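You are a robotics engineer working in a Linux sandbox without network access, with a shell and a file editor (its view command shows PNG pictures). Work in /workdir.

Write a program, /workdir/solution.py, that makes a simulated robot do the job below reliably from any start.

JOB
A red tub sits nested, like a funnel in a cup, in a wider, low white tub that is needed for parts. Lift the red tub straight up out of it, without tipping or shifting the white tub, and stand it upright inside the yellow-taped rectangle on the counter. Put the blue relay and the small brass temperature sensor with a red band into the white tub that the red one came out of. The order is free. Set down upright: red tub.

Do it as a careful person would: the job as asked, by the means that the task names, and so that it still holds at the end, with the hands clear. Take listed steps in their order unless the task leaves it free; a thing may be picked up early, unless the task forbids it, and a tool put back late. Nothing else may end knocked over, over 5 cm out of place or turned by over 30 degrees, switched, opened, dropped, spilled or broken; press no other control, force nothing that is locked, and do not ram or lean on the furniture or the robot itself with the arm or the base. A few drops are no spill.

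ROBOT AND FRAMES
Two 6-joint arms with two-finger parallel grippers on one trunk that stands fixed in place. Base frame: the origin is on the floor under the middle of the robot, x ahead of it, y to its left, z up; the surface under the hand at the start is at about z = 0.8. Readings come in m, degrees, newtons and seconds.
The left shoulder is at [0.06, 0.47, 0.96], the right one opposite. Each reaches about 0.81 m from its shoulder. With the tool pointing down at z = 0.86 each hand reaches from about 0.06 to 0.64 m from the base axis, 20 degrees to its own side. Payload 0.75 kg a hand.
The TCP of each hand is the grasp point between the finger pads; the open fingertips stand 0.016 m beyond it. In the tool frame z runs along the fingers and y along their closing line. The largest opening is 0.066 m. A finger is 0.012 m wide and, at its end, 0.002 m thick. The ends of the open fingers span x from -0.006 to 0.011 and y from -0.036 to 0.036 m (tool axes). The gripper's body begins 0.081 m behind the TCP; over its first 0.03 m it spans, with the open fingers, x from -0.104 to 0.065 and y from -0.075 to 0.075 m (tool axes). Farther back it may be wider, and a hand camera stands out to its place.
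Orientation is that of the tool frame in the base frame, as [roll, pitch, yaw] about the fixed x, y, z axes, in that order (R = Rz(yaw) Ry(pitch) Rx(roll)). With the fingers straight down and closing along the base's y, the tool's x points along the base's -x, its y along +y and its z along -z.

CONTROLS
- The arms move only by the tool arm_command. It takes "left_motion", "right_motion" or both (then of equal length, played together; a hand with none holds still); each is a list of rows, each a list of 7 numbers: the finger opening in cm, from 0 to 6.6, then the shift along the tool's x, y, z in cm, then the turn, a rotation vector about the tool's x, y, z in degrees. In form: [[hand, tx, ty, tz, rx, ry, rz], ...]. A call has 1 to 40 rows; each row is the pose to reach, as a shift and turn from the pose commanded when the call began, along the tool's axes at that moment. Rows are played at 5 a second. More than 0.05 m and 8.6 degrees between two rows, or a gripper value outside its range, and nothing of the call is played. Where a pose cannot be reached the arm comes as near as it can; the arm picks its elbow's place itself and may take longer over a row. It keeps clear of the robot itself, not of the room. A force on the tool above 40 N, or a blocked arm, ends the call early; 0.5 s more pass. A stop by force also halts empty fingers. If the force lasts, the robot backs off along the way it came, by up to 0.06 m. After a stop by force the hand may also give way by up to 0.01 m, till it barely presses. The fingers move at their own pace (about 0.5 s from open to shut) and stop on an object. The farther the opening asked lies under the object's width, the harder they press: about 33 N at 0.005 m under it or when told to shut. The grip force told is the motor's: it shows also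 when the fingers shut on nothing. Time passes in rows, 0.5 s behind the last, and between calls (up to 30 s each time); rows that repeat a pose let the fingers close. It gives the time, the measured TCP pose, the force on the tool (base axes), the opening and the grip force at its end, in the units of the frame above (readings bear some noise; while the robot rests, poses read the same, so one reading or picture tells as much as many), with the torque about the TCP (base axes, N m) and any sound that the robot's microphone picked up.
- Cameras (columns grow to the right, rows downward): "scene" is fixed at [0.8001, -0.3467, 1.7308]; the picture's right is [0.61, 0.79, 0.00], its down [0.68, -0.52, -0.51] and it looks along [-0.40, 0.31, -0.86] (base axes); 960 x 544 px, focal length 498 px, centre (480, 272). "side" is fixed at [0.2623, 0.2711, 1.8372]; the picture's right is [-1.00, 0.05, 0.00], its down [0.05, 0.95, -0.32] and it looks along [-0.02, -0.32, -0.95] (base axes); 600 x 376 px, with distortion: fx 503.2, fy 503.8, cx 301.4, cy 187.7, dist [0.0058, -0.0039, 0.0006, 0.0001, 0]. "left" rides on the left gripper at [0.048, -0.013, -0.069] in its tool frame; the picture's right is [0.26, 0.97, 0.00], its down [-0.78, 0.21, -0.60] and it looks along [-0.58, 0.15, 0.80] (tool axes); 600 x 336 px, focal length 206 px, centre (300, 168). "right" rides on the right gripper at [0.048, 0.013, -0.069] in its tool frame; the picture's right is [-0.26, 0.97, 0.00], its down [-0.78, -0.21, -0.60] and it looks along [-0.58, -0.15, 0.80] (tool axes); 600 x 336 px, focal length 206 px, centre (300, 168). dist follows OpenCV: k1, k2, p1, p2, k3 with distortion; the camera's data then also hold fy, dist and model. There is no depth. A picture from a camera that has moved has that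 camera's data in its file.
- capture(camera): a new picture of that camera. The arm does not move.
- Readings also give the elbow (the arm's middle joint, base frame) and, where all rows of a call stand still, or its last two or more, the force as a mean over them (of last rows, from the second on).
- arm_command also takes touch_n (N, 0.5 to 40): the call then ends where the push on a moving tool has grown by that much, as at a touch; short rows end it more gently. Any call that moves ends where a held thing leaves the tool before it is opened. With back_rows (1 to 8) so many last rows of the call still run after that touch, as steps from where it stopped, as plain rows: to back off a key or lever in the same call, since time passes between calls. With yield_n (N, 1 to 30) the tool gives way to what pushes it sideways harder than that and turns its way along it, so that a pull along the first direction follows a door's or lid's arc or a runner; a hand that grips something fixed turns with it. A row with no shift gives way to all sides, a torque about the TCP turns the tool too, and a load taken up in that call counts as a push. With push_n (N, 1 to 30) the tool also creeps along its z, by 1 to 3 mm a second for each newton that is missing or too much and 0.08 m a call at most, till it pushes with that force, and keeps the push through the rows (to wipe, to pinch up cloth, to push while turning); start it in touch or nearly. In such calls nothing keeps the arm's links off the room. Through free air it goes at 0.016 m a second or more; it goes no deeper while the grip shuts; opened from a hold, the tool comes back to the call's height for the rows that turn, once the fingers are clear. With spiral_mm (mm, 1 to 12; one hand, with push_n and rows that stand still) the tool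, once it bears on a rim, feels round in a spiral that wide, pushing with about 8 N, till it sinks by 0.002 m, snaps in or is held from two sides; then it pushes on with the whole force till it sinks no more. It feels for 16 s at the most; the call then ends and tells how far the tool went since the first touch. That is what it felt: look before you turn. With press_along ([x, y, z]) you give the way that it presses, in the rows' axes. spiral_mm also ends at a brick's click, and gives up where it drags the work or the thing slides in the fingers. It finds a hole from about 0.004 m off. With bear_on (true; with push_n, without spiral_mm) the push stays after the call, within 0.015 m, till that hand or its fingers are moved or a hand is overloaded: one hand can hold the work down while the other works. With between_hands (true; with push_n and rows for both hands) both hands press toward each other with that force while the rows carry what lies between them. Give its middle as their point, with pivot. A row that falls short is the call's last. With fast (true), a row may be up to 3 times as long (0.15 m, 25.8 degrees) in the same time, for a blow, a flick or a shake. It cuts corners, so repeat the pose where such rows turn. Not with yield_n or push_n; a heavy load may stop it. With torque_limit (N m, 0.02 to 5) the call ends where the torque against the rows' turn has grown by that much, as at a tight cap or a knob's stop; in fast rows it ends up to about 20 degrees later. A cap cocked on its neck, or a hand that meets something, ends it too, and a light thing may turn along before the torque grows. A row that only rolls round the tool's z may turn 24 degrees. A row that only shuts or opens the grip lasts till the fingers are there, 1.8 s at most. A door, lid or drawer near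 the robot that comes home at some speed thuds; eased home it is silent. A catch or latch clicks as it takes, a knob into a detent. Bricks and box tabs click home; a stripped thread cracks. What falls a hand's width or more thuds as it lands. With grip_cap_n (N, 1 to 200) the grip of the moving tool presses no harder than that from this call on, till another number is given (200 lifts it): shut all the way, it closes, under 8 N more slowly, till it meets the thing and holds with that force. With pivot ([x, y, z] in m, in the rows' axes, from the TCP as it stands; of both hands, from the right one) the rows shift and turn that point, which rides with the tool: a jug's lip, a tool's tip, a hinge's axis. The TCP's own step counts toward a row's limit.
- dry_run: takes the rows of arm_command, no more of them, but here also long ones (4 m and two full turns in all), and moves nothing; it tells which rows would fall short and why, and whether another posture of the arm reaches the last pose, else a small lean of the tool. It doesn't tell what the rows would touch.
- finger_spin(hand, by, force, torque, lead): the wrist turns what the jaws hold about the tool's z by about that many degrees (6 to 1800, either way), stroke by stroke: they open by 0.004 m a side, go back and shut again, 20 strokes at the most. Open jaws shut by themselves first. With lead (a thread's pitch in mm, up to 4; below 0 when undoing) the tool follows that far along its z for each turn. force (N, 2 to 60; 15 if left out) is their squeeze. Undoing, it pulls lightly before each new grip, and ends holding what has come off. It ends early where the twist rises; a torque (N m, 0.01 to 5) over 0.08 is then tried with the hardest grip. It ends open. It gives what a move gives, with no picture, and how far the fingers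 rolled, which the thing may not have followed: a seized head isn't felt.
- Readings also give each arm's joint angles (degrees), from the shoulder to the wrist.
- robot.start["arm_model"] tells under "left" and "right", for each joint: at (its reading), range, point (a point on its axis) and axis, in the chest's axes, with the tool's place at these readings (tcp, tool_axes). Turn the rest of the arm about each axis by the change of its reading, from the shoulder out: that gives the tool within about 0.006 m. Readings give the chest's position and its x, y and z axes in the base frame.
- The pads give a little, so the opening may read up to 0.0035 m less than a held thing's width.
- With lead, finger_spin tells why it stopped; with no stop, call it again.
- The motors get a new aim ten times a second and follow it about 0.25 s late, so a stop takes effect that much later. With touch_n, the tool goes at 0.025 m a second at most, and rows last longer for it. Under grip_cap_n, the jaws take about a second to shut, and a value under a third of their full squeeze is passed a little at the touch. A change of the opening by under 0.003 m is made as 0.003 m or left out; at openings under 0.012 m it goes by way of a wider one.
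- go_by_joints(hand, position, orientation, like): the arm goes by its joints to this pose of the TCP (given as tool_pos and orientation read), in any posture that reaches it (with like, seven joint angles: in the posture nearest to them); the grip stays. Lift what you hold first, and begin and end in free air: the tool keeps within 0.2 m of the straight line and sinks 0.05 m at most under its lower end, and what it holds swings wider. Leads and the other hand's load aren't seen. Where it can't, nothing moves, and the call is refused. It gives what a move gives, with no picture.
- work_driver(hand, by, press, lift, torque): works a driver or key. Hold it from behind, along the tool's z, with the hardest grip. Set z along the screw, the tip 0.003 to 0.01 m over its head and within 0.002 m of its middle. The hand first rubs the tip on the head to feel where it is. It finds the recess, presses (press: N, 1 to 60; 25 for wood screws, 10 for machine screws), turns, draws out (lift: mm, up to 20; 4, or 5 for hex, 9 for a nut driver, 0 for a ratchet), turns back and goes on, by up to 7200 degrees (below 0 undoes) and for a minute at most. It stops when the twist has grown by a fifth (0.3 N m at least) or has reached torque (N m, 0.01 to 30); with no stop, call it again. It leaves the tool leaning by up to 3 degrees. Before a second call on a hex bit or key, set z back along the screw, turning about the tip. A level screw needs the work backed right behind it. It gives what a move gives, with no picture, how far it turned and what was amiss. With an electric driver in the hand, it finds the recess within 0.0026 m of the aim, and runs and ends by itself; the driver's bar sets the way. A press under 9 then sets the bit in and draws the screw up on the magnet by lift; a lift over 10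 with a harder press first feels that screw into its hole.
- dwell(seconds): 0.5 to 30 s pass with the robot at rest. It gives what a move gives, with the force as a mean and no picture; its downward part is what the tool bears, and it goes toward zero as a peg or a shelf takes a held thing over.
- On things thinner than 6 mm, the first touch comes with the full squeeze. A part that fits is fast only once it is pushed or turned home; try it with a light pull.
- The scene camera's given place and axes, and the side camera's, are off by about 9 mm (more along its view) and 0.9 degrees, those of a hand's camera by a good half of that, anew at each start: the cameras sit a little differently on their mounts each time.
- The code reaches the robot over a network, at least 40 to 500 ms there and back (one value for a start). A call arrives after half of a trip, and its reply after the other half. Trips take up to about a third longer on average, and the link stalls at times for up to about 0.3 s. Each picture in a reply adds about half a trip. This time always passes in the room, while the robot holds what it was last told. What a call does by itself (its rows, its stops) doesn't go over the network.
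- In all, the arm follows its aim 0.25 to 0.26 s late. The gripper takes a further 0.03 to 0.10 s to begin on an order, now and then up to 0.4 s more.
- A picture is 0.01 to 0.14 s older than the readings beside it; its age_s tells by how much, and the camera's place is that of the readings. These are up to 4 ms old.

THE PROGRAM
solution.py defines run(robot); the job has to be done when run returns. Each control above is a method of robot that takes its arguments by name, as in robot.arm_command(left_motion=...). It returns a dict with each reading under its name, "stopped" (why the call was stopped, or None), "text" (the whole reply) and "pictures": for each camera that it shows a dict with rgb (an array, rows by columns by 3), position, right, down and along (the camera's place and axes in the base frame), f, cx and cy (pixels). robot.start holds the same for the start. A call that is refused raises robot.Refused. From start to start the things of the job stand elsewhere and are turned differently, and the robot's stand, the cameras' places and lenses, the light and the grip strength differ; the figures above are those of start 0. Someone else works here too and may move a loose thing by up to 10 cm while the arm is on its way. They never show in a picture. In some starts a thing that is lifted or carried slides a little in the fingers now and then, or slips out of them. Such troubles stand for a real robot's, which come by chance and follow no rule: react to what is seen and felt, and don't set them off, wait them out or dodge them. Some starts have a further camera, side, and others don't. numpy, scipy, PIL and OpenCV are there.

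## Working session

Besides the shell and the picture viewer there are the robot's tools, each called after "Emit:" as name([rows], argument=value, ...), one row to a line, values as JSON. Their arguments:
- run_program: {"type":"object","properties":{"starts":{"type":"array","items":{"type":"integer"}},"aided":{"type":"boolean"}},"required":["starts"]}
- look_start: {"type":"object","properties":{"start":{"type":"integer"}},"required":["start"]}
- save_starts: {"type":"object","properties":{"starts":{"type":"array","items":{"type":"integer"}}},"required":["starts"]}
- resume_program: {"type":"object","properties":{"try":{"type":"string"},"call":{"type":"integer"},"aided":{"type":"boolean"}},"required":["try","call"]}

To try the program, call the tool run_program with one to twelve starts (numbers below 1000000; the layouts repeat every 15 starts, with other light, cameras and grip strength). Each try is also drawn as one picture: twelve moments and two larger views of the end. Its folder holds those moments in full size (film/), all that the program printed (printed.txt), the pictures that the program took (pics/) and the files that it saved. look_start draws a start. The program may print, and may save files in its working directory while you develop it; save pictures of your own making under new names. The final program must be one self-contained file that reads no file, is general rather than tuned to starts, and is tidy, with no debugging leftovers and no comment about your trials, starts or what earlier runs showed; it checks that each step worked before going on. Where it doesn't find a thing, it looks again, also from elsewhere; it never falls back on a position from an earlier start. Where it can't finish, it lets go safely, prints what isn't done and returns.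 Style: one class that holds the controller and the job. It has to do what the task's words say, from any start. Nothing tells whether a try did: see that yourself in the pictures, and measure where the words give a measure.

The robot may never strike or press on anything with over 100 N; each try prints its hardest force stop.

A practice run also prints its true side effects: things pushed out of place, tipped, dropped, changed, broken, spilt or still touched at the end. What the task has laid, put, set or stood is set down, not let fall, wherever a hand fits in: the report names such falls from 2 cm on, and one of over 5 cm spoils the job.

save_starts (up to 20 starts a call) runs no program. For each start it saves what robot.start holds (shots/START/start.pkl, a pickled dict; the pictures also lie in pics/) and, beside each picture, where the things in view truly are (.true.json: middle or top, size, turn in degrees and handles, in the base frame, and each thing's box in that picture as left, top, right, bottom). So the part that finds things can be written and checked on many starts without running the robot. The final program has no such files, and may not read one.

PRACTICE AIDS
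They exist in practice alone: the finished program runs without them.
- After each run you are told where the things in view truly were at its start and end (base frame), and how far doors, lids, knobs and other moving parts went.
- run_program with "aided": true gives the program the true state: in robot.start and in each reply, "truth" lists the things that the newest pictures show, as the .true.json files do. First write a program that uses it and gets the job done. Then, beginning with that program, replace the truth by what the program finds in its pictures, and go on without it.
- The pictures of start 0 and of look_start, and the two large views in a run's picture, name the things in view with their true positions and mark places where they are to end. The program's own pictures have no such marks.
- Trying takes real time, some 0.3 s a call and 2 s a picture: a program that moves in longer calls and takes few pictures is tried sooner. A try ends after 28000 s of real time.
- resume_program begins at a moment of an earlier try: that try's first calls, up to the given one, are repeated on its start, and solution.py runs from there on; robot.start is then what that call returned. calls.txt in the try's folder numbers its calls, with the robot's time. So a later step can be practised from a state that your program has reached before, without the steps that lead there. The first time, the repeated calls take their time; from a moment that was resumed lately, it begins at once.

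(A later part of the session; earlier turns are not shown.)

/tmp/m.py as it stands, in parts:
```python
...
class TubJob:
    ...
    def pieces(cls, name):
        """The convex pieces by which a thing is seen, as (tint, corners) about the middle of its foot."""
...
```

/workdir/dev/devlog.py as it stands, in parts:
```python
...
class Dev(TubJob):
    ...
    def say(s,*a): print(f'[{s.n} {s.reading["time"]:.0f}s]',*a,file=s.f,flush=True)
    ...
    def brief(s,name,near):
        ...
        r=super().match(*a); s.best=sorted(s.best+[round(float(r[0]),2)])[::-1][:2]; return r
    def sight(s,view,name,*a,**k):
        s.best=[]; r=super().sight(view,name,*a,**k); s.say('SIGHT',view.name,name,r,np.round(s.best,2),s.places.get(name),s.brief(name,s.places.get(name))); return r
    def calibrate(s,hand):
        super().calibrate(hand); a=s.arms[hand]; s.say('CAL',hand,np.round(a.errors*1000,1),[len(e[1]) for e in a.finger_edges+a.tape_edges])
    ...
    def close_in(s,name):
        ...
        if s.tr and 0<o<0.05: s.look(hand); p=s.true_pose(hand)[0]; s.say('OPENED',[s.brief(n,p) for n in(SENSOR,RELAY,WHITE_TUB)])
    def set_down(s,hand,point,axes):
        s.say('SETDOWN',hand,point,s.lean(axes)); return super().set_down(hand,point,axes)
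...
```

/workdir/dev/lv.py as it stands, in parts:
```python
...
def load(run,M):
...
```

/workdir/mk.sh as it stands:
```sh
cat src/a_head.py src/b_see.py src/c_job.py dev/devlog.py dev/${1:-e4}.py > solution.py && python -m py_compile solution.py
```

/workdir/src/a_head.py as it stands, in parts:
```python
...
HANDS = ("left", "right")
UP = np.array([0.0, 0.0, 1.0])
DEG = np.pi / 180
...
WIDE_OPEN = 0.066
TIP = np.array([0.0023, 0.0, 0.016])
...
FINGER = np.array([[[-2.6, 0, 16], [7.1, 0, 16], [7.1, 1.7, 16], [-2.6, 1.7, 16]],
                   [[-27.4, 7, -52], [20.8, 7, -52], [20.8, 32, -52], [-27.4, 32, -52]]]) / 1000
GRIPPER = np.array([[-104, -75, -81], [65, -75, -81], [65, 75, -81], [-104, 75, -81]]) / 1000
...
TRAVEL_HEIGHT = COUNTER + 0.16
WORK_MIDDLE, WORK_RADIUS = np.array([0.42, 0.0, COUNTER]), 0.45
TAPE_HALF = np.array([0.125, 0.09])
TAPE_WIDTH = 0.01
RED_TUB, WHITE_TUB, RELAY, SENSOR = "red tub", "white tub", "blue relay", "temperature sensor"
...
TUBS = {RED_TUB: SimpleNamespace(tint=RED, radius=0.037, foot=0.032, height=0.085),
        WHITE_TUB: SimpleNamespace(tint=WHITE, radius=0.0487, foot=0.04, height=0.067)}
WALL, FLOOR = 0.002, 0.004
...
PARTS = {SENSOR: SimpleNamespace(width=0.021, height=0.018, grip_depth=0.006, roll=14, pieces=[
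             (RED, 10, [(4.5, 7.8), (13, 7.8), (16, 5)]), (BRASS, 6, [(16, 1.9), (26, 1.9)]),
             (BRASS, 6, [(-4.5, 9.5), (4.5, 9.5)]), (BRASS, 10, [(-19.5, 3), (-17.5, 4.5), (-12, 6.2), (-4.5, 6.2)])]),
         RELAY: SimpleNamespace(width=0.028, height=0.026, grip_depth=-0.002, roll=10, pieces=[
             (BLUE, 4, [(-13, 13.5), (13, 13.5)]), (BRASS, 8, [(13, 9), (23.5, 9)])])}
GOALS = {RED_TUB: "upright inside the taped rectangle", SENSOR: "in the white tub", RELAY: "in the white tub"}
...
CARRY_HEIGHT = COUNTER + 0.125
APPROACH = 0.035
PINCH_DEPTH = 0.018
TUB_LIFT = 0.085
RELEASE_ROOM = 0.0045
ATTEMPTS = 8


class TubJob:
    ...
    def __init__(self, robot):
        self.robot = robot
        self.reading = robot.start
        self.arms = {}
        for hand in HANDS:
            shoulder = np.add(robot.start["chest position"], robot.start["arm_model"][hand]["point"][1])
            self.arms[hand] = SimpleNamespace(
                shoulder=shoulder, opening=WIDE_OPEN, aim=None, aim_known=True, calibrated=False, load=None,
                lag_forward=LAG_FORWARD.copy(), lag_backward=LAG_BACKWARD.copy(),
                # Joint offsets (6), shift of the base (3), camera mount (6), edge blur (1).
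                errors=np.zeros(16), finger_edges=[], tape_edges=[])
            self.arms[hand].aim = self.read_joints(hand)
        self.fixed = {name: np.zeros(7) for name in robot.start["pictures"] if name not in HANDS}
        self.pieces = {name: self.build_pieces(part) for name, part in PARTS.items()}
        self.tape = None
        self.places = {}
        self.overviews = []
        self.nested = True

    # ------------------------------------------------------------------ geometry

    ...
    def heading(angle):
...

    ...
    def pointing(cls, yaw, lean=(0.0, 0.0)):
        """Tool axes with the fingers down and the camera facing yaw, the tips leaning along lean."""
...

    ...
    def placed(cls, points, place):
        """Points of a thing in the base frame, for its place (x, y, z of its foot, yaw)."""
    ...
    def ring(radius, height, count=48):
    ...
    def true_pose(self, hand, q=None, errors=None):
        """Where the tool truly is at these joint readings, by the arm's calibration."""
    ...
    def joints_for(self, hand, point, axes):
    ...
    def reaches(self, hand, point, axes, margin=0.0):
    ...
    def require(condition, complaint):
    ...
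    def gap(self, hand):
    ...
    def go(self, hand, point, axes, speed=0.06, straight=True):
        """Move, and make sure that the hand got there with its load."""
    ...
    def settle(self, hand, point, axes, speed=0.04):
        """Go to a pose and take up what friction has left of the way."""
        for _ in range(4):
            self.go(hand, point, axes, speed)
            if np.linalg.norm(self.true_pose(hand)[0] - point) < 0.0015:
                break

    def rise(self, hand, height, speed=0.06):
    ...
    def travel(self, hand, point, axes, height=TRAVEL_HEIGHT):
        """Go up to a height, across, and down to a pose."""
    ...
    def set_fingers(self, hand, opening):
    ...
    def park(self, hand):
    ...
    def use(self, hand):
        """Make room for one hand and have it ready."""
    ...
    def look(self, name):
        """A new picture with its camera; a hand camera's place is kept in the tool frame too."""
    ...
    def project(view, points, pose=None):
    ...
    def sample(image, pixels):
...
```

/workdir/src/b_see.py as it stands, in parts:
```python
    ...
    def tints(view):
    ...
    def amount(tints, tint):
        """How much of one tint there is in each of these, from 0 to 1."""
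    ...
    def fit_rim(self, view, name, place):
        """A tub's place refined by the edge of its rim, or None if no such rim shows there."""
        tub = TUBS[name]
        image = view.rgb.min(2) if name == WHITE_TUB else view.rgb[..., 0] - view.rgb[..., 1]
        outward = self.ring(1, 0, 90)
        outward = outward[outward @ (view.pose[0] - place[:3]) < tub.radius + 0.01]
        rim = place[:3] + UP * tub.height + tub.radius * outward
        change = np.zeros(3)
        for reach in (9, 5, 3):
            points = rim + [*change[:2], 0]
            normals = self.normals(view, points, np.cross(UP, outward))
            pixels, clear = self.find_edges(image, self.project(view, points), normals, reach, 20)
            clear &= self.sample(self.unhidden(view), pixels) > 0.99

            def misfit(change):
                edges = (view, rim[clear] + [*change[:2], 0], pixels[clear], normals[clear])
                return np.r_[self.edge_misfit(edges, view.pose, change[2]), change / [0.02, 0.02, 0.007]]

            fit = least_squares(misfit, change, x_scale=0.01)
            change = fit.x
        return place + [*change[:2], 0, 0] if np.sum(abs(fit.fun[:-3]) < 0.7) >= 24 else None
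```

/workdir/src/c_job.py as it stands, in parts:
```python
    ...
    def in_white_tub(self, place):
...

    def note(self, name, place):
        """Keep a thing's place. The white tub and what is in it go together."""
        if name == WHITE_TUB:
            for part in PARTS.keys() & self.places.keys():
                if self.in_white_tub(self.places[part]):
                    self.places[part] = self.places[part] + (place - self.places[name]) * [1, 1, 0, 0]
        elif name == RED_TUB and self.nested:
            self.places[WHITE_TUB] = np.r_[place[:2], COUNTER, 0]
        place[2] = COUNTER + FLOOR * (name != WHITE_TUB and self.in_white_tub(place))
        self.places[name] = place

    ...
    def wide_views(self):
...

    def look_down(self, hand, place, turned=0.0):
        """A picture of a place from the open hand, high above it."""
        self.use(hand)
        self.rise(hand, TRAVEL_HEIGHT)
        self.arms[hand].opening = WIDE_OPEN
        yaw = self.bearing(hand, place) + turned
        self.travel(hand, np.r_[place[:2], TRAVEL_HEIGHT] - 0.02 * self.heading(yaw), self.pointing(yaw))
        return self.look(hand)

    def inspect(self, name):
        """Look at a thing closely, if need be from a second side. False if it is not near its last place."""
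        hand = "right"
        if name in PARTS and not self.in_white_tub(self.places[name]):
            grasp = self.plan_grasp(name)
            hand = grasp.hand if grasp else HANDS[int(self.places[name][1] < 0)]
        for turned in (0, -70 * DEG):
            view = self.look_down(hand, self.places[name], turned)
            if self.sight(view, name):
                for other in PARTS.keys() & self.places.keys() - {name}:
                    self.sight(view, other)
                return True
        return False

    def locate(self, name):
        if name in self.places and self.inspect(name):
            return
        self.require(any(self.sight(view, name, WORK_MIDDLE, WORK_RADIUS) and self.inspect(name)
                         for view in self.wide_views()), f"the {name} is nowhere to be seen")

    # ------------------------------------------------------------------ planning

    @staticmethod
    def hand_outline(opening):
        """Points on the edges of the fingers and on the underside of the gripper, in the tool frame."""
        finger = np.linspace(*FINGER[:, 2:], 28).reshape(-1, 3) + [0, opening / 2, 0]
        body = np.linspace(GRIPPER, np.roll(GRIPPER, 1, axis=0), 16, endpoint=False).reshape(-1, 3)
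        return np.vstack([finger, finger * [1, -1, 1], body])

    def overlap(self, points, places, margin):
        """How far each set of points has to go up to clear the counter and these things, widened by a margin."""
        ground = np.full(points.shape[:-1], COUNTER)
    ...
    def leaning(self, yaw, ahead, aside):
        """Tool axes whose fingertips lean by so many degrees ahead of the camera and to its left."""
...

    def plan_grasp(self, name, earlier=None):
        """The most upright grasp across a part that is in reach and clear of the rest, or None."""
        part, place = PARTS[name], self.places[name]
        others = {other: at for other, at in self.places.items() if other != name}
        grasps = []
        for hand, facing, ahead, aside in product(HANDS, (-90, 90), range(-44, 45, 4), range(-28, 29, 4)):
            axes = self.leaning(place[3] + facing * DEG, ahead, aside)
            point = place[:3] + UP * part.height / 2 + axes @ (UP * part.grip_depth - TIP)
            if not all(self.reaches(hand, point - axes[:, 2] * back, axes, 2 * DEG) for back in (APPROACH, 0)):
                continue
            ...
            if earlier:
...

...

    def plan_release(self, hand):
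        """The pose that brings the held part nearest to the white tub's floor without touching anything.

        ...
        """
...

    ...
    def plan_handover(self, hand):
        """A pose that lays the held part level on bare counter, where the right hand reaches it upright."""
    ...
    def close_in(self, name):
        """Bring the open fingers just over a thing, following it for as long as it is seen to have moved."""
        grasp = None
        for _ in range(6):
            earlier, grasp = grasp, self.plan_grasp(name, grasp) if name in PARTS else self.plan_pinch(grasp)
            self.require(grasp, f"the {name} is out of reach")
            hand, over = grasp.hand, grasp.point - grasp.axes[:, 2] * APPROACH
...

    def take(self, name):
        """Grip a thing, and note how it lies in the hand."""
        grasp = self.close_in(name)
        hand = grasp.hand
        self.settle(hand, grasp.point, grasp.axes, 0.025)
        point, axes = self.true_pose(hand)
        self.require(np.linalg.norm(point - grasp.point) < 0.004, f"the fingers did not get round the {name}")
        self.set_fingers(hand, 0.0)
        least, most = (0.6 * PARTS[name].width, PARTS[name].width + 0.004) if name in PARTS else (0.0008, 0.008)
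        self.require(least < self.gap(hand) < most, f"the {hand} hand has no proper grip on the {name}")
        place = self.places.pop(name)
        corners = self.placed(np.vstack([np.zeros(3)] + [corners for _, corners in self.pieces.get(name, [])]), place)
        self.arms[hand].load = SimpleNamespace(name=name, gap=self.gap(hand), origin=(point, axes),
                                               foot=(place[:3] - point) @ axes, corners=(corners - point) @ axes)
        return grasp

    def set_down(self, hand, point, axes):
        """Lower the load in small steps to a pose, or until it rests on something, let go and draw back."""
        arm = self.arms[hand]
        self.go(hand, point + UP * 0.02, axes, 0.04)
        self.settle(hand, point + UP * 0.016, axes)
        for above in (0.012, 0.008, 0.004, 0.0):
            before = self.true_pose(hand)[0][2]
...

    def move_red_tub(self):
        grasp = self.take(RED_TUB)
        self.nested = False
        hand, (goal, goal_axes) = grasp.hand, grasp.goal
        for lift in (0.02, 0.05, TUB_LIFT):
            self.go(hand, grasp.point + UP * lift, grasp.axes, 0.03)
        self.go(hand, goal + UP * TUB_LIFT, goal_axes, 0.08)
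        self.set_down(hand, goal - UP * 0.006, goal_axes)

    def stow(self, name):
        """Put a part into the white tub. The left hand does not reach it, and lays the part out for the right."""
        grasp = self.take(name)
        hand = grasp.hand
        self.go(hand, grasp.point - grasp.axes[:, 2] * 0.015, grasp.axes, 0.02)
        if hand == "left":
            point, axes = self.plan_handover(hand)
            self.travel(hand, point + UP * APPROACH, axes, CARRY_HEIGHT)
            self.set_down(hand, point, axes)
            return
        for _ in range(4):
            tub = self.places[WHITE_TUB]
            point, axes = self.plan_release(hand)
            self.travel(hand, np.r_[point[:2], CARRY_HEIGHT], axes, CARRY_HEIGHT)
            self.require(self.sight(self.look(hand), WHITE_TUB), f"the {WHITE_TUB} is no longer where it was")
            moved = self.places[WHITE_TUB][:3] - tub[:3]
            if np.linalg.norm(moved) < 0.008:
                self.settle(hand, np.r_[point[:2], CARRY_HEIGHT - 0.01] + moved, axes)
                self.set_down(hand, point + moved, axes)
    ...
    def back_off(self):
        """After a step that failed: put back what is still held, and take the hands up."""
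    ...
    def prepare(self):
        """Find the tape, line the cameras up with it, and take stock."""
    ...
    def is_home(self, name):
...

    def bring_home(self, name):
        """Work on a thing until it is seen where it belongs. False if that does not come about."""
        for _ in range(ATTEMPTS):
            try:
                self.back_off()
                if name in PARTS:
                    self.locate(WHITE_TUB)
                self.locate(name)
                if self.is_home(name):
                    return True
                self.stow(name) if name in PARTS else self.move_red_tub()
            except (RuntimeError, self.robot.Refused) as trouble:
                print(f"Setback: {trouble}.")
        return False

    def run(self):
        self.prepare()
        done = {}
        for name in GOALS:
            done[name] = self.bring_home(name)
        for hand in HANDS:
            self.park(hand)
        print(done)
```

View /workdir/pics/sheet.png

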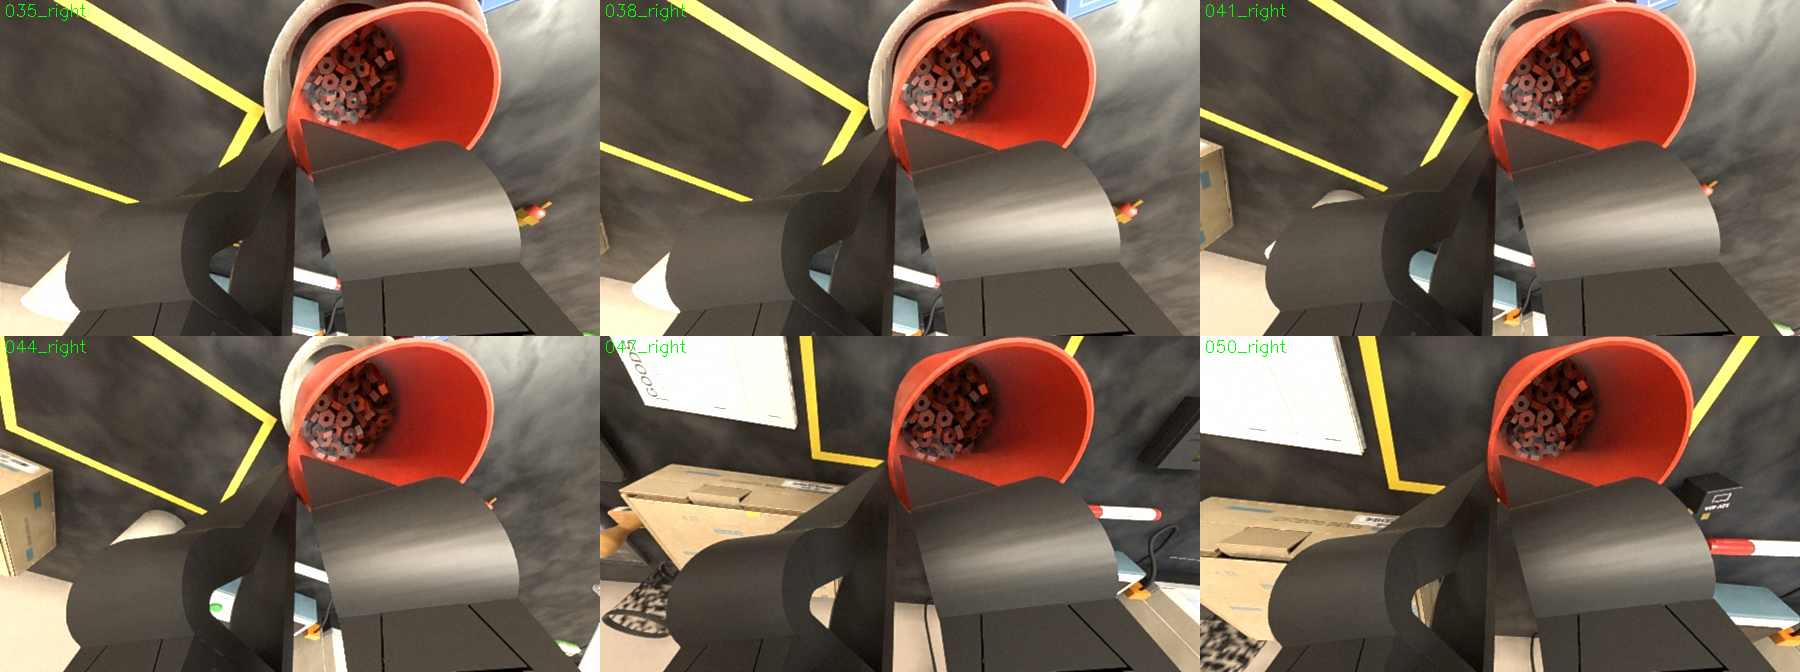

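```bash
cd /workdir && cat > dev/tr.py <<'E'
# trace: prints a line whenever a job thing changed
import pickle,sys,numpy as np
L=pickle.load(open(f'/workdir/runs/{sys.argv[1]}/log.pkl','rb'))
a,b=(int(x) for x in sys.argv[2:4]) if len(sys.argv)>3 else (0,9999)
last={}
S={'tub of nuts':'red','plastic tub':'wht','temperature sensor':'sen','relay':'rel'}
black=None
for t in L['start']['truth']:
    if t['name']=='plastic tub': black=np.array(t['centre'][:2])+[.195,.007]
for i,(c,kw,r) in enumerate(L['log']):
    out=[]
    for t in r.get('truth') or []:
        if t['name'] in S and not(t['name']=='relay' and np.linalg.norm(t['centre'][:2]-black)<.006):
            v=np.r_[np.array(t['centre'])*1000,t['yaw'],t['tilt']]; n=S[t['name']]
            if n not in last or abs(v-last[n]).max()>1.5: out.append(n+str(np.int32(np.round(v)).tolist()).replace(',','')); last[n]=v
    if out and a<=i+1<=b:
        h='left' if 'left_motion' in kw else 'right'
        print(i+1,c[:3],r.get('time'),h[0],np.int32(np.array(r.get(h+'_tool_pos',[0,0,0]))*1000),r.get(h+'_finger_gap'),*out)
E
python dev/tr.py 008_start3 40 150; grep -n 'FAIL\|GRASP' runs/008_start3/dev.txt | cut -c1-150| head -20; grep '^\[12[3-7] ' runs/008_start3/dev.txt | cut -c1-200
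```

```text
72 arm 176.2 l [552  41 820] 0.017 sen[551 33 810 136 6]
73 arm 178.1 l [545  48 820] 0.017 sen[544 40 810 135 8]
74 arm 181.2 l [544  49 903] 0.017 sen[543 41 892 136 9]
75 arm 184.5 l [404 -28 911] 0.017 sen[403 -37 900 135 8]
76 arm 186.6 l [403 -26 848] 0.017 sen[402 -34 838 135 7]
77 arm 188.1 l [404 -26 836] 0.017 sen[402 -35 826 135 7]
78 arm 189.5 l [405 -29 839] 0.017 sen[404 -37 829 135 7]
79 arm 191.0 l [404 -29 836] 0.017 sen[404 -38 824 135 6]
80 arm 192.4 l [404 -29 832] 0.017 sen[404 -39 819 135 6]
81 arm 193.9 l [404 -29 828] 0.017 sen[404 -39 815 135 6]
82 arm 195.4 l [404 -29 823] 0.017 sen[404 -39 810 135 6]
84 arm 197.8 l [404 -29 823] 0.0211 sen[403 -38 809 134 0]
103 arm 241.5 r [405 -31 832] 0.0196 sen[402 -40 822 134 0]
104 arm 245.1 r [405 -31 921] 0.0 sen[450 -76 809 -42 180]
116 arm 264.0 r [450 -61 874] 0.0366 wht[501 -100 833 -91 1]
118 arm 267.0 r [450 -68 840] 0.0366 wht[498 -98 833 -91 0]
123 arm 279.4 r [453 -68 820] 0.0226 wht[490 -106 835 -107 1] sen[449 -77 809 -42 177]
124 arm 281.3 r [451 -68 832] 0.0226 wht[488 -107 846 -107 1] sen[447 -78 821 -42 176]
125 arm 284.9 r [451 -67 929] 0.0226 wht[488 -106 943 -107 1] sen[447 -76 917 -42 174]
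126 arm 287.0 r [ 508 -103  924] 0.0226 wht[539 -145 943 -111 12] sen[506 -113 910 -47 172]
128 arm 289.4 r [453 -68 903] 0.0222 wht[490 -106 918 -107 2] sen[449 -77 891 -43 173]
129 arm 291.5 r [452 -67 852] 0.0222 wht[489 -105 868 -107 2] sen[448 -76 841 -43 171]
130 arm 293.0 r [453 -66 838] 0.0218 wht[489 -105 854 -107 3] sen[449 -76 826 -42 170]
131 arm 294.3 r [453 -67 835] 0.0218 wht[490 -105 851 -107 3] sen[449 -76 823 -42 169]
132 arm 295.8 r [454 -68 831] 0.02 wht[491 -106 844 -107 1] sen[450 -77 820 -42 154]
133 arm 297.1 r [454 -68 826] 0.02 wht[491 -106 839 -107 1] sen[450 -77 816 -42 154]
134 arm 298.4 r [454 -68 823] 0.02 wht[490 -106 835 -107 1] sen[450 -77 812 -42 154]
137 arm 301.6 r [454 -67 819] 0.027 sen[449 -75 809 -43 180]
27:[26 77s] GRASP red tub right [ 0.4858 -0.1169  0.8872] [-3.  8. -0.] 0.024 1.16
69:[67 168s] GRASP temperature sensor left [0.535  0.0612 0.8243] [ 45.  -0. -24.] 0.037000000000000005 3.71
106:[99 234s] GRASP temperature sensor right [ 0.3939 -0.0162  0.819 ] [45. -0.  0.] 0.037000000000000005 0.03
130:[119 268s] GRASP temperature sensor right [ 0.4407 -0.0545  0.8194] [47.  0. -4.] 0.037000000000000005 3.98
139:[127 287s] FAIL the white tub is no longer where it was
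167:[150 325s] GRASP temperature sensor right [ 0.4397 -0.0539  0.8194] [46. -0. -4.] 0.037000000000000005 0.79
174:[156 341s] FAIL the white tub is no longer where it was
200:[177 376s] GRASP temperature sensor right [ 0.4378 -0.0513  0.8198] [45.  4. -4.] 0.037000000000000005 1.04
207:[183 393s] FAIL the white tub is no longer where it was
233:[204 428s] GRASP temperature sensor right [ 0.4386 -0.0475  0.8194] [44.  0. -4.] 0.037000000000000005 0.82
240:[210 444s] FAIL the white tub is no longer where it was
268:[233 481s] GRASP temperature sensor right [ 0.4375 -0.0462  0.8194] [44. -0. -4.] 0.037000000000000005 0.81
275:[239 498s] FAIL the white tub is no longer where it was
301:[260 533s] GRASP temperature sensor right [ 0.4357 -0.0445  0.8194] [44. -0. -4.] 0.037000000000000005 0.85
308:[266 549s] FAIL the white tub is no longer where it was
339:[292 601s] GRASP blue relay left [0.3796 0.1281 0.831 ] [-6. -0.  0.] 0.044 0.79
373:[321 665s] GRASP blue relay right [0.349  0.0107 0.831 ] [-6. -0.  0.] 0.044 0.15
[123 279s] FINGERS right 0.0 0.0226
[124 281s]   move right [ 0.4399 -0.0538  0.8343] len 15 miss [-0.7 -1.4 -3.2] [-0.2  0.1  0. ] gap 0.0226 F [-2.4, -3.7, -9.4] True
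[125 285s]   move right [ 0.4392 -0.0552  0.925 ] len 94 miss [-0.6  1.   3. ] [ 0.2 -0.2  0.2] gap 0.0226 F [-7.2, -7.6, -9.8] True
[126 287s]   move right [ 0.4969 -0.0897  0.925 ] len 68 miss [-0.6 -1.2 -3.3] [-0.2  0.5 -0. ] gap 0.0226 F [21.6, 21.1, 2.2] True
[127 287s] SIGHT right white tub False 0.18 [ 0.4855 -0.0846  0.8     0.    ] {'centre': [0.539, -0.145, 0.943], 'yaw': -111.0, 'tilt': 12, 'foot_top_z': [0.899, 0.988]}
[127 287s] FAIL the white tub is no longer where it was
```

```bash
cd /workdir && python - <<'E'
import re
def sub(path,old,new,cnt=1):
    s=open(path).read(); assert s.count(old)==cnt,(path,old,s.count(old)); open(path,'w').write(s.replace(old,new))
def between(path,a,b,new):
    s=open(path).read(); i=s.index(a); j=s.index(b,i) if b else len(s); open(path,'w').write(s[:i]+new+s[j:])
A,B,C='src/a_head.py','src/b_see.py','src/c_job.py'
sub(A,'''PINCH_DEPTH = 0.018
TUB_LIFT = 0.085
RELEASE_ROOM = 0.0045
ATTEMPTS = 8
''','''PINCH_DEPTH = 0.032
MOST_SAG = 0.018
TUB_LIFT = 0.088
RELEASE_ROOM = 0.0045
ATTEMPTS, ROUNDS = 7, 3
''')
sub(A,'''        self.nested = True
''','''        self.nested = True
        self.grips = 0
''')
open(B,'a').write('''
    def measure_sag(self, hand):
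        """How far the red tub has slid down in the fingers, by its rim in the hand's picture."""
        view, tub = self.look(hand), TUBS[RED_TUB]
        point, axes = self.true_pose(hand)
        sags = np.arange(0, 0.05, 0.001)
        feet = point + axes @ view.load.foot - UP * sags[:, None, None]
        red = self.amount(self.tints(view), tub.tint)
        inner, outer = (self.sample(red, self.project(view, feet + self.ring(radius, tub.height, 90)))
                        for radius in (tub.radius - 0.003, tub.radius + 0.001))
        return sags[(inner - outer).sum(1).argmax()]
''')
between(C,'    def sight(','    def note(','''    def find(self, view, name, middle, radius):
        return (self.find_tub if name in TUBS else self.find_part)(view, name, middle[:3], radius)

    def sight(self, view, name, middle=None, radius=0.15):
        """Note where a view shows a thing, near a point or else near its last place. False if it does not."""
        place = self.find(view, name, self.places[name] if middle is None else middle, radius)
        if place is not None:
            self.note(name, place)
        return place is not None

''')
between(C,'    def look_down(','    # ---','''    def look_down(self, hand, place, turned=0.0):
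        """A picture of a place from the open hand, high above it or as near to that as it gets."""
        self.use(hand)
        self.rise(hand, TRAVEL_HEIGHT)
        self.arms[hand].opening = WIDE_OPEN
        bearing = self.bearing(hand, place)
        short = max(0.0, np.linalg.norm(place[:2] - self.arms[hand].shoulder[:2]) - 0.68)
        point = np.r_[place[:2], TRAVEL_HEIGHT] - short * self.heading(bearing) - 0.02 * self.heading(bearing + turned)
        self.travel(hand, point, self.pointing(bearing + turned))
        return self.look(hand)

    def inspect(self, name, place):
        """Look for a thing closely near a place, if need be from a second side. False if it is not there."""
        hand = "right"
        if name in PARTS and not self.in_white_tub(place):
            grasp = self.plan_grasp(name, place)
            hand = grasp.hand if grasp else HANDS[int(place[1] < 0)]
        for turned in (0, -70 * DEG):
            view = self.look_down(hand, place, turned)
            if self.sight(view, name, place):
                for other in PARTS.keys() & self.places.keys() - {name}:
                    self.sight(view, other)
                return True
        return False

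    def locate(self, name):
        """Find a thing: near its last place, or else wherever a wide view hints at it.

        The white tub is only sought nearby, because there may be others like it.
        """
        last = self.places.get(name)
        if last is not None and self.inspect(name, last):
            return
        middle, radius = (last, 0.17) if name == WHITE_TUB else (WORK_MIDDLE, WORK_RADIUS)
        for view in self.wide_views():
            hint = self.find(view, name, middle, radius)
            if hint is not None and self.inspect(name, hint):
                return
        raise LookupError(f"the {name} is nowhere to be seen")

''')
sub(C,'''        """Points on the edges of the fingers and on the underside of the gripper, in the tool frame."""
        finger = np.linspace(*FINGER[:, 2:], 28).reshape(-1, 3) + [0, opening / 2, 0]
        body = np.linspace(GRIPPER, np.roll(GRIPPER, 1, axis=0), 16, endpoint=False).reshape(-1, 3)
        return np.vstack([finger, finger * [1, -1, 1], body])
''','''        """Points on the fingers' edges, between their tips and on the gripper's underside, in the tool frame."""
        finger = np.linspace(*FINGER[:, 2:], 28).reshape(-1, 3) + [0, opening / 2, 0]
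        between = TIP + np.linspace([0, -opening / 2, 0], [0, opening / 2, 0], 12)
        body = np.linspace(GRIPPER, np.roll(GRIPPER, 1, axis=0), 16, endpoint=False).reshape(-1, 3)
        return np.vstack([finger, finger * [1, -1, 1], between, body])
''')
sub(C,'''                tub = TUBS[name]
                radii = [tub.foot - WALL - margin, tub.radius - WALL - margin, tub.radius + margin]
                tops = place[2] + np.array([FLOOR, tub.height + 0.002, tub.height + 0.002])
                ground = np.maximum(ground, np.interp(np.linalg.norm(local, axis=-1), radii, tops, right=0))
''','''                tub, distance = TUBS[name], np.linalg.norm(local, axis=-1)
                radii, levels = np.array([tub.foot, tub.radius]), place[2] + np.array([FLOOR, tub.height + 0.002])
                over = distance < np.interp(points[..., 2], levels, radii + margin)
                ground = np.maximum(ground, np.interp(distance, radii - WALL - margin, levels) * over)
''')
between(C,'    def plan_grasp(','    def plan_release(','''    def plan_grasp(self, name, place, earlier=None):
        """The most upright grasp of a part that is in reach and clear of the rest, or None.

        It goes across the part, or lengthwise where there is no room at its sides.
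        """
        part = PARTS[name]
        along = np.concatenate([corners[:, 1] for _, corners in self.pieces[name]])
        others = {other: at for other, at in self.places.items() if other != name}
        grasps = []
        for hand, facing, ahead, aside in product(HANDS, (-90, 90, 0, 180), range(-44, 45, 4), range(-28, 29, 4)):
            lengthwise = facing % 180 == 0
            width, middle = (np.ptp(along), (along.min() + along.max()) / 2) if lengthwise else (part.width, 0.0)
            axes = self.leaning(place[3] + facing * DEG, ahead, aside)
            point = self.placed(np.array([0, middle, part.height / 2]), place) + axes @ (UP * part.grip_depth - TIP)
            if not all(self.reaches(hand, point - axes[:, 2] * back, axes, 2 * DEG) for back in (APPROACH, 0)):
                continue
            cost = (ahead / 22) ** 2 + (aside / part.roll) ** 2 + 0.04 * abs(self.joints_for(hand, point, axes)[5])
            cost += 0.7 * (hand == "left") + lengthwise * (6 + (aside / 5) ** 2)
            if earlier:
                cost += 0.5 * (hand != earlier.hand) + min(0.3, 2 * np.linalg.norm(axes - earlier.axes))
            for room, tightness in ((0.016, 0.0), (0.009, 0.5)):
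                outline = point + self.hand_outline(width + room) @ axes.T
                back = axes[:, 2] * max(0.0, place[2] + 0.002 - outline[:, 2].min())
                crowding = sum(price * (self.overlap(outline - back, others, margin) > 0)
                               for margin, price in ((-0.001, 40), (0.002, 20), (0.006, 3), (0.012, 0.7)))
                grasps.append(SimpleNamespace(hand=hand, point=point - back, axes=axes, width=width,
                                              opening=width + room, cost=cost + tightness + crowding))
        return min(grasps, key=lambda grasp: grasp.cost, default=None)

    def plan_pinch(self, name, place, earlier=None):
        """A pinch of a tub's wall with which it can be carried upright into the tape, or None."""
        hand, tub = "right", TUBS[name]
        room = TAPE_HALF - TAPE_WIDTH - tub.radius - 0.02
        shares = sorted(product(np.linspace(-1, 1, 5), repeat=2), key=np.linalg.norm)
        spots = [self.placed(np.r_[share * room, 0], self.tape) for share in shares]
        spots = [spot for spot in spots if all(np.linalg.norm(spot[:2] - at[:2]) > 0.095
                                               for other, at in self.places.items() if other != name)] or spots

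        def pose(foot, turned, ahead):
            axes = self.leaning(self.bearing(hand, foot) - turned * DEG, ahead, 0)
            wall = foot + UP * (tub.height - PINCH_DEPTH) - axes[:, 1] * (tub.radius - 2 * WALL)
            return wall - axes @ TIP, axes

        def fits(foot, *posture):
            point, axes = pose(foot, *posture)
            return all(self.reaches(hand, point + UP * lift, axes) for lift in (TUB_LIFT + MOST_SAG, 0))

        grasps = []
        for posture in product(range(0, 91, 15), range(0, 41, 4)):
            spot = next((spot for spot in spots if fits(spot, *posture)), None) if fits(place[:3], *posture) else None
            if spot is not None:
                point, axes = pose(place[:3], *posture)
                cost = (posture[0] / 150) ** 2 + (posture[1] / 12) ** 2 + np.linalg.norm(spot - self.tape[:3]) / 0.06
                cost += min(0.3, 2 * np.linalg.norm(axes - earlier.axes)) if earlier else 0
                grasps.append(SimpleNamespace(hand=hand, point=point, axes=axes, width=2 * WALL, opening=0.024,
                                              cost=cost, goal=pose(spot, *posture)))
        return min(grasps, key=lambda grasp: grasp.cost, default=None)

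''')
sub(C,'''        grasp = None
        for _ in range(6):
            earlier, grasp = grasp, self.plan_grasp(name, grasp) if name in PARTS else self.plan_pinch(grasp)
''','''        plan, grasp = self.plan_grasp if name in PARTS else self.plan_pinch, None
        for _ in range(6):
            earlier, grasp = grasp, plan(name, self.places[name], grasp)
''')
between(C,'    def take(','    def set_down(','''    def take(self, name):
        """Grip a thing, and note how it lies in the hand."""
        grasp = self.close_in(name)
        hand, astride = grasp.hand, grasp.point + UP * PINCH_DEPTH / 2 * (name in TUBS)
        self.settle(hand, astride, grasp.axes, 0.025)
        self.require(np.linalg.norm(self.true_pose(hand)[0] - astride) < 0.004,
                     f"the fingers did not get round the {name}")
        if name in TUBS:
            # Only when nearly shut does the outer finger fit between the two tubs.
            self.set_fingers(hand, grasp.width + 0.005)
            self.go(hand, grasp.point, grasp.axes, 0.015)
        self.set_fingers(hand, 0.0)
        self.require(0.7 * grasp.width - 0.002 < self.gap(hand) < grasp.width + 0.004,
                     f"the {hand} hand has no proper grip on the {name}")
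        self.grips += 1
        (point, axes), place = self.true_pose(hand), self.places.pop(name)
        corners = self.placed(np.vstack([np.zeros(3)] + [corners for _, corners in self.pieces.get(name, [])]), place)
        self.arms[hand].load = SimpleNamespace(name=name, gap=self.gap(hand), origin=(point, axes),
                                               foot=(place[:3] - point) @ axes, corners=(corners - point) @ axes)
        return grasp

''')
between(C,'    def move_red_tub(','        for _ in range(4):\n            tub =','''    def move_red_tub(self):
        """Lift the red tub straight up, watching that it does not slide so far as to tilt and jam, and carry it over."""
        grasp = self.take(RED_TUB)
        self.nested = False
        hand, (goal, goal_axes) = grasp.hand, grasp.goal
        lift = sag = 0.0
        while lift < TUB_LIFT + sag - 0.004:
            lift = min(lift + 0.025, TUB_LIFT + sag)
            self.go(hand, grasp.point + UP * lift, grasp.axes, 0.03)
            sag = self.measure_sag(hand)
            if sag > MOST_SAG and lift - sag < TUBS[WHITE_TUB].height:
                self.set_down(hand, grasp.point + UP * sag / 2, grasp.axes)
                raise RuntimeError(f"the {RED_TUB} slid in the fingers")
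        self.go(hand, goal + UP * (lift + FLOOR), goal_axes, 0.08)
        self.set_down(hand, goal + UP * (0.6 * self.measure_sag(hand) - 0.006), goal_axes)

    def stow(self, name):
        """Put a part into the white tub, or lay it out for that if this hand or this grasp does not get in there."""
        grasp = self.take(name)
        hand = grasp.hand
        self.go(hand, grasp.point - grasp.axes[:, 2] * APPROACH, grasp.axes, 0.03)
        if hand == "left" or grasp.width > PARTS[name].width:
            point, axes = self.plan_handover(hand)
            self.travel(hand, point + UP * APPROACH, axes, CARRY_HEIGHT)
            self.set_down(hand, point, axes)
            return
''')
between(C,'    def bring_home(',None,'''    def bring_home(self, name):
        """Work on a thing until it is seen where it belongs. False if that does not come about."""
        if name in PARTS and (self.nested or RED_TUB in self.places and self.in_white_tub(self.places[RED_TUB])):
            return False
        for attempts_left in range(ATTEMPTS, -1, -1):
            try:
                self.back_off()
                if name in PARTS:
                    self.locate(WHITE_TUB)
                self.locate(name)
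                if self.is_home(name) or not attempts_left:
                    return self.is_home(name)
                if name in PARTS:
                    self.stow(name)
                else:
                    self.move_red_tub()
            except (RuntimeError, self.robot.Refused) as trouble:
                print(f"Setback: {trouble}.")
            except LookupError as trouble:
                print(f"Giving up for now: {trouble}.")
                break
        return False

    def withdraw(self):
        """Leave both hands empty and clear of the work."""
        for _ in range(3):
            try:
                self.back_off()
                for hand in HANDS:
                    self.park(hand)
                return
            except (RuntimeError, self.robot.Refused) as trouble:
                print(f"Setback: {trouble}.")

    def run(self):
        """Go through the goals until a whole round finds nothing more to handle."""
        undone = list(GOALS)
        try:
            self.prepare()
            for _ in range(ROUNDS):
                grips = self.grips
                undone = [name for name in GOALS if not self.bring_home(name)]
                if self.grips == grips:
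                    break
        except (RuntimeError, self.robot.Refused) as trouble:
            print(f"Cannot go on: {trouble}.")
        self.withdraw()
        for name in undone:
            print(f"Not done: the {name} is not seen {GOALS[name]}.")
        if not undone:
            print("Done.")
''')
sub('dev/devlog.py','''    def calibrate(s,hand):''','''    def measure_sag(s,hand):
        r=super().measure_sag(hand); p=s.true_pose(hand)[0]; s.say('SAG',round(r,3),p,s.brief(RED_TUB,p)); return r
    def find(s,view,name,*a):
        s.best=[]; r=super().find(view,name,*a); s.say('SIGHT',view.name,name,r is not None,np.round(s.best,2),r,s.brief(name,r)); return r
    def calibrate(s,hand):''')
between('dev/devlog.py','    def sight(s,','    def measure_sag','')
E
sh mk.sh
```

```text
(no output)
```

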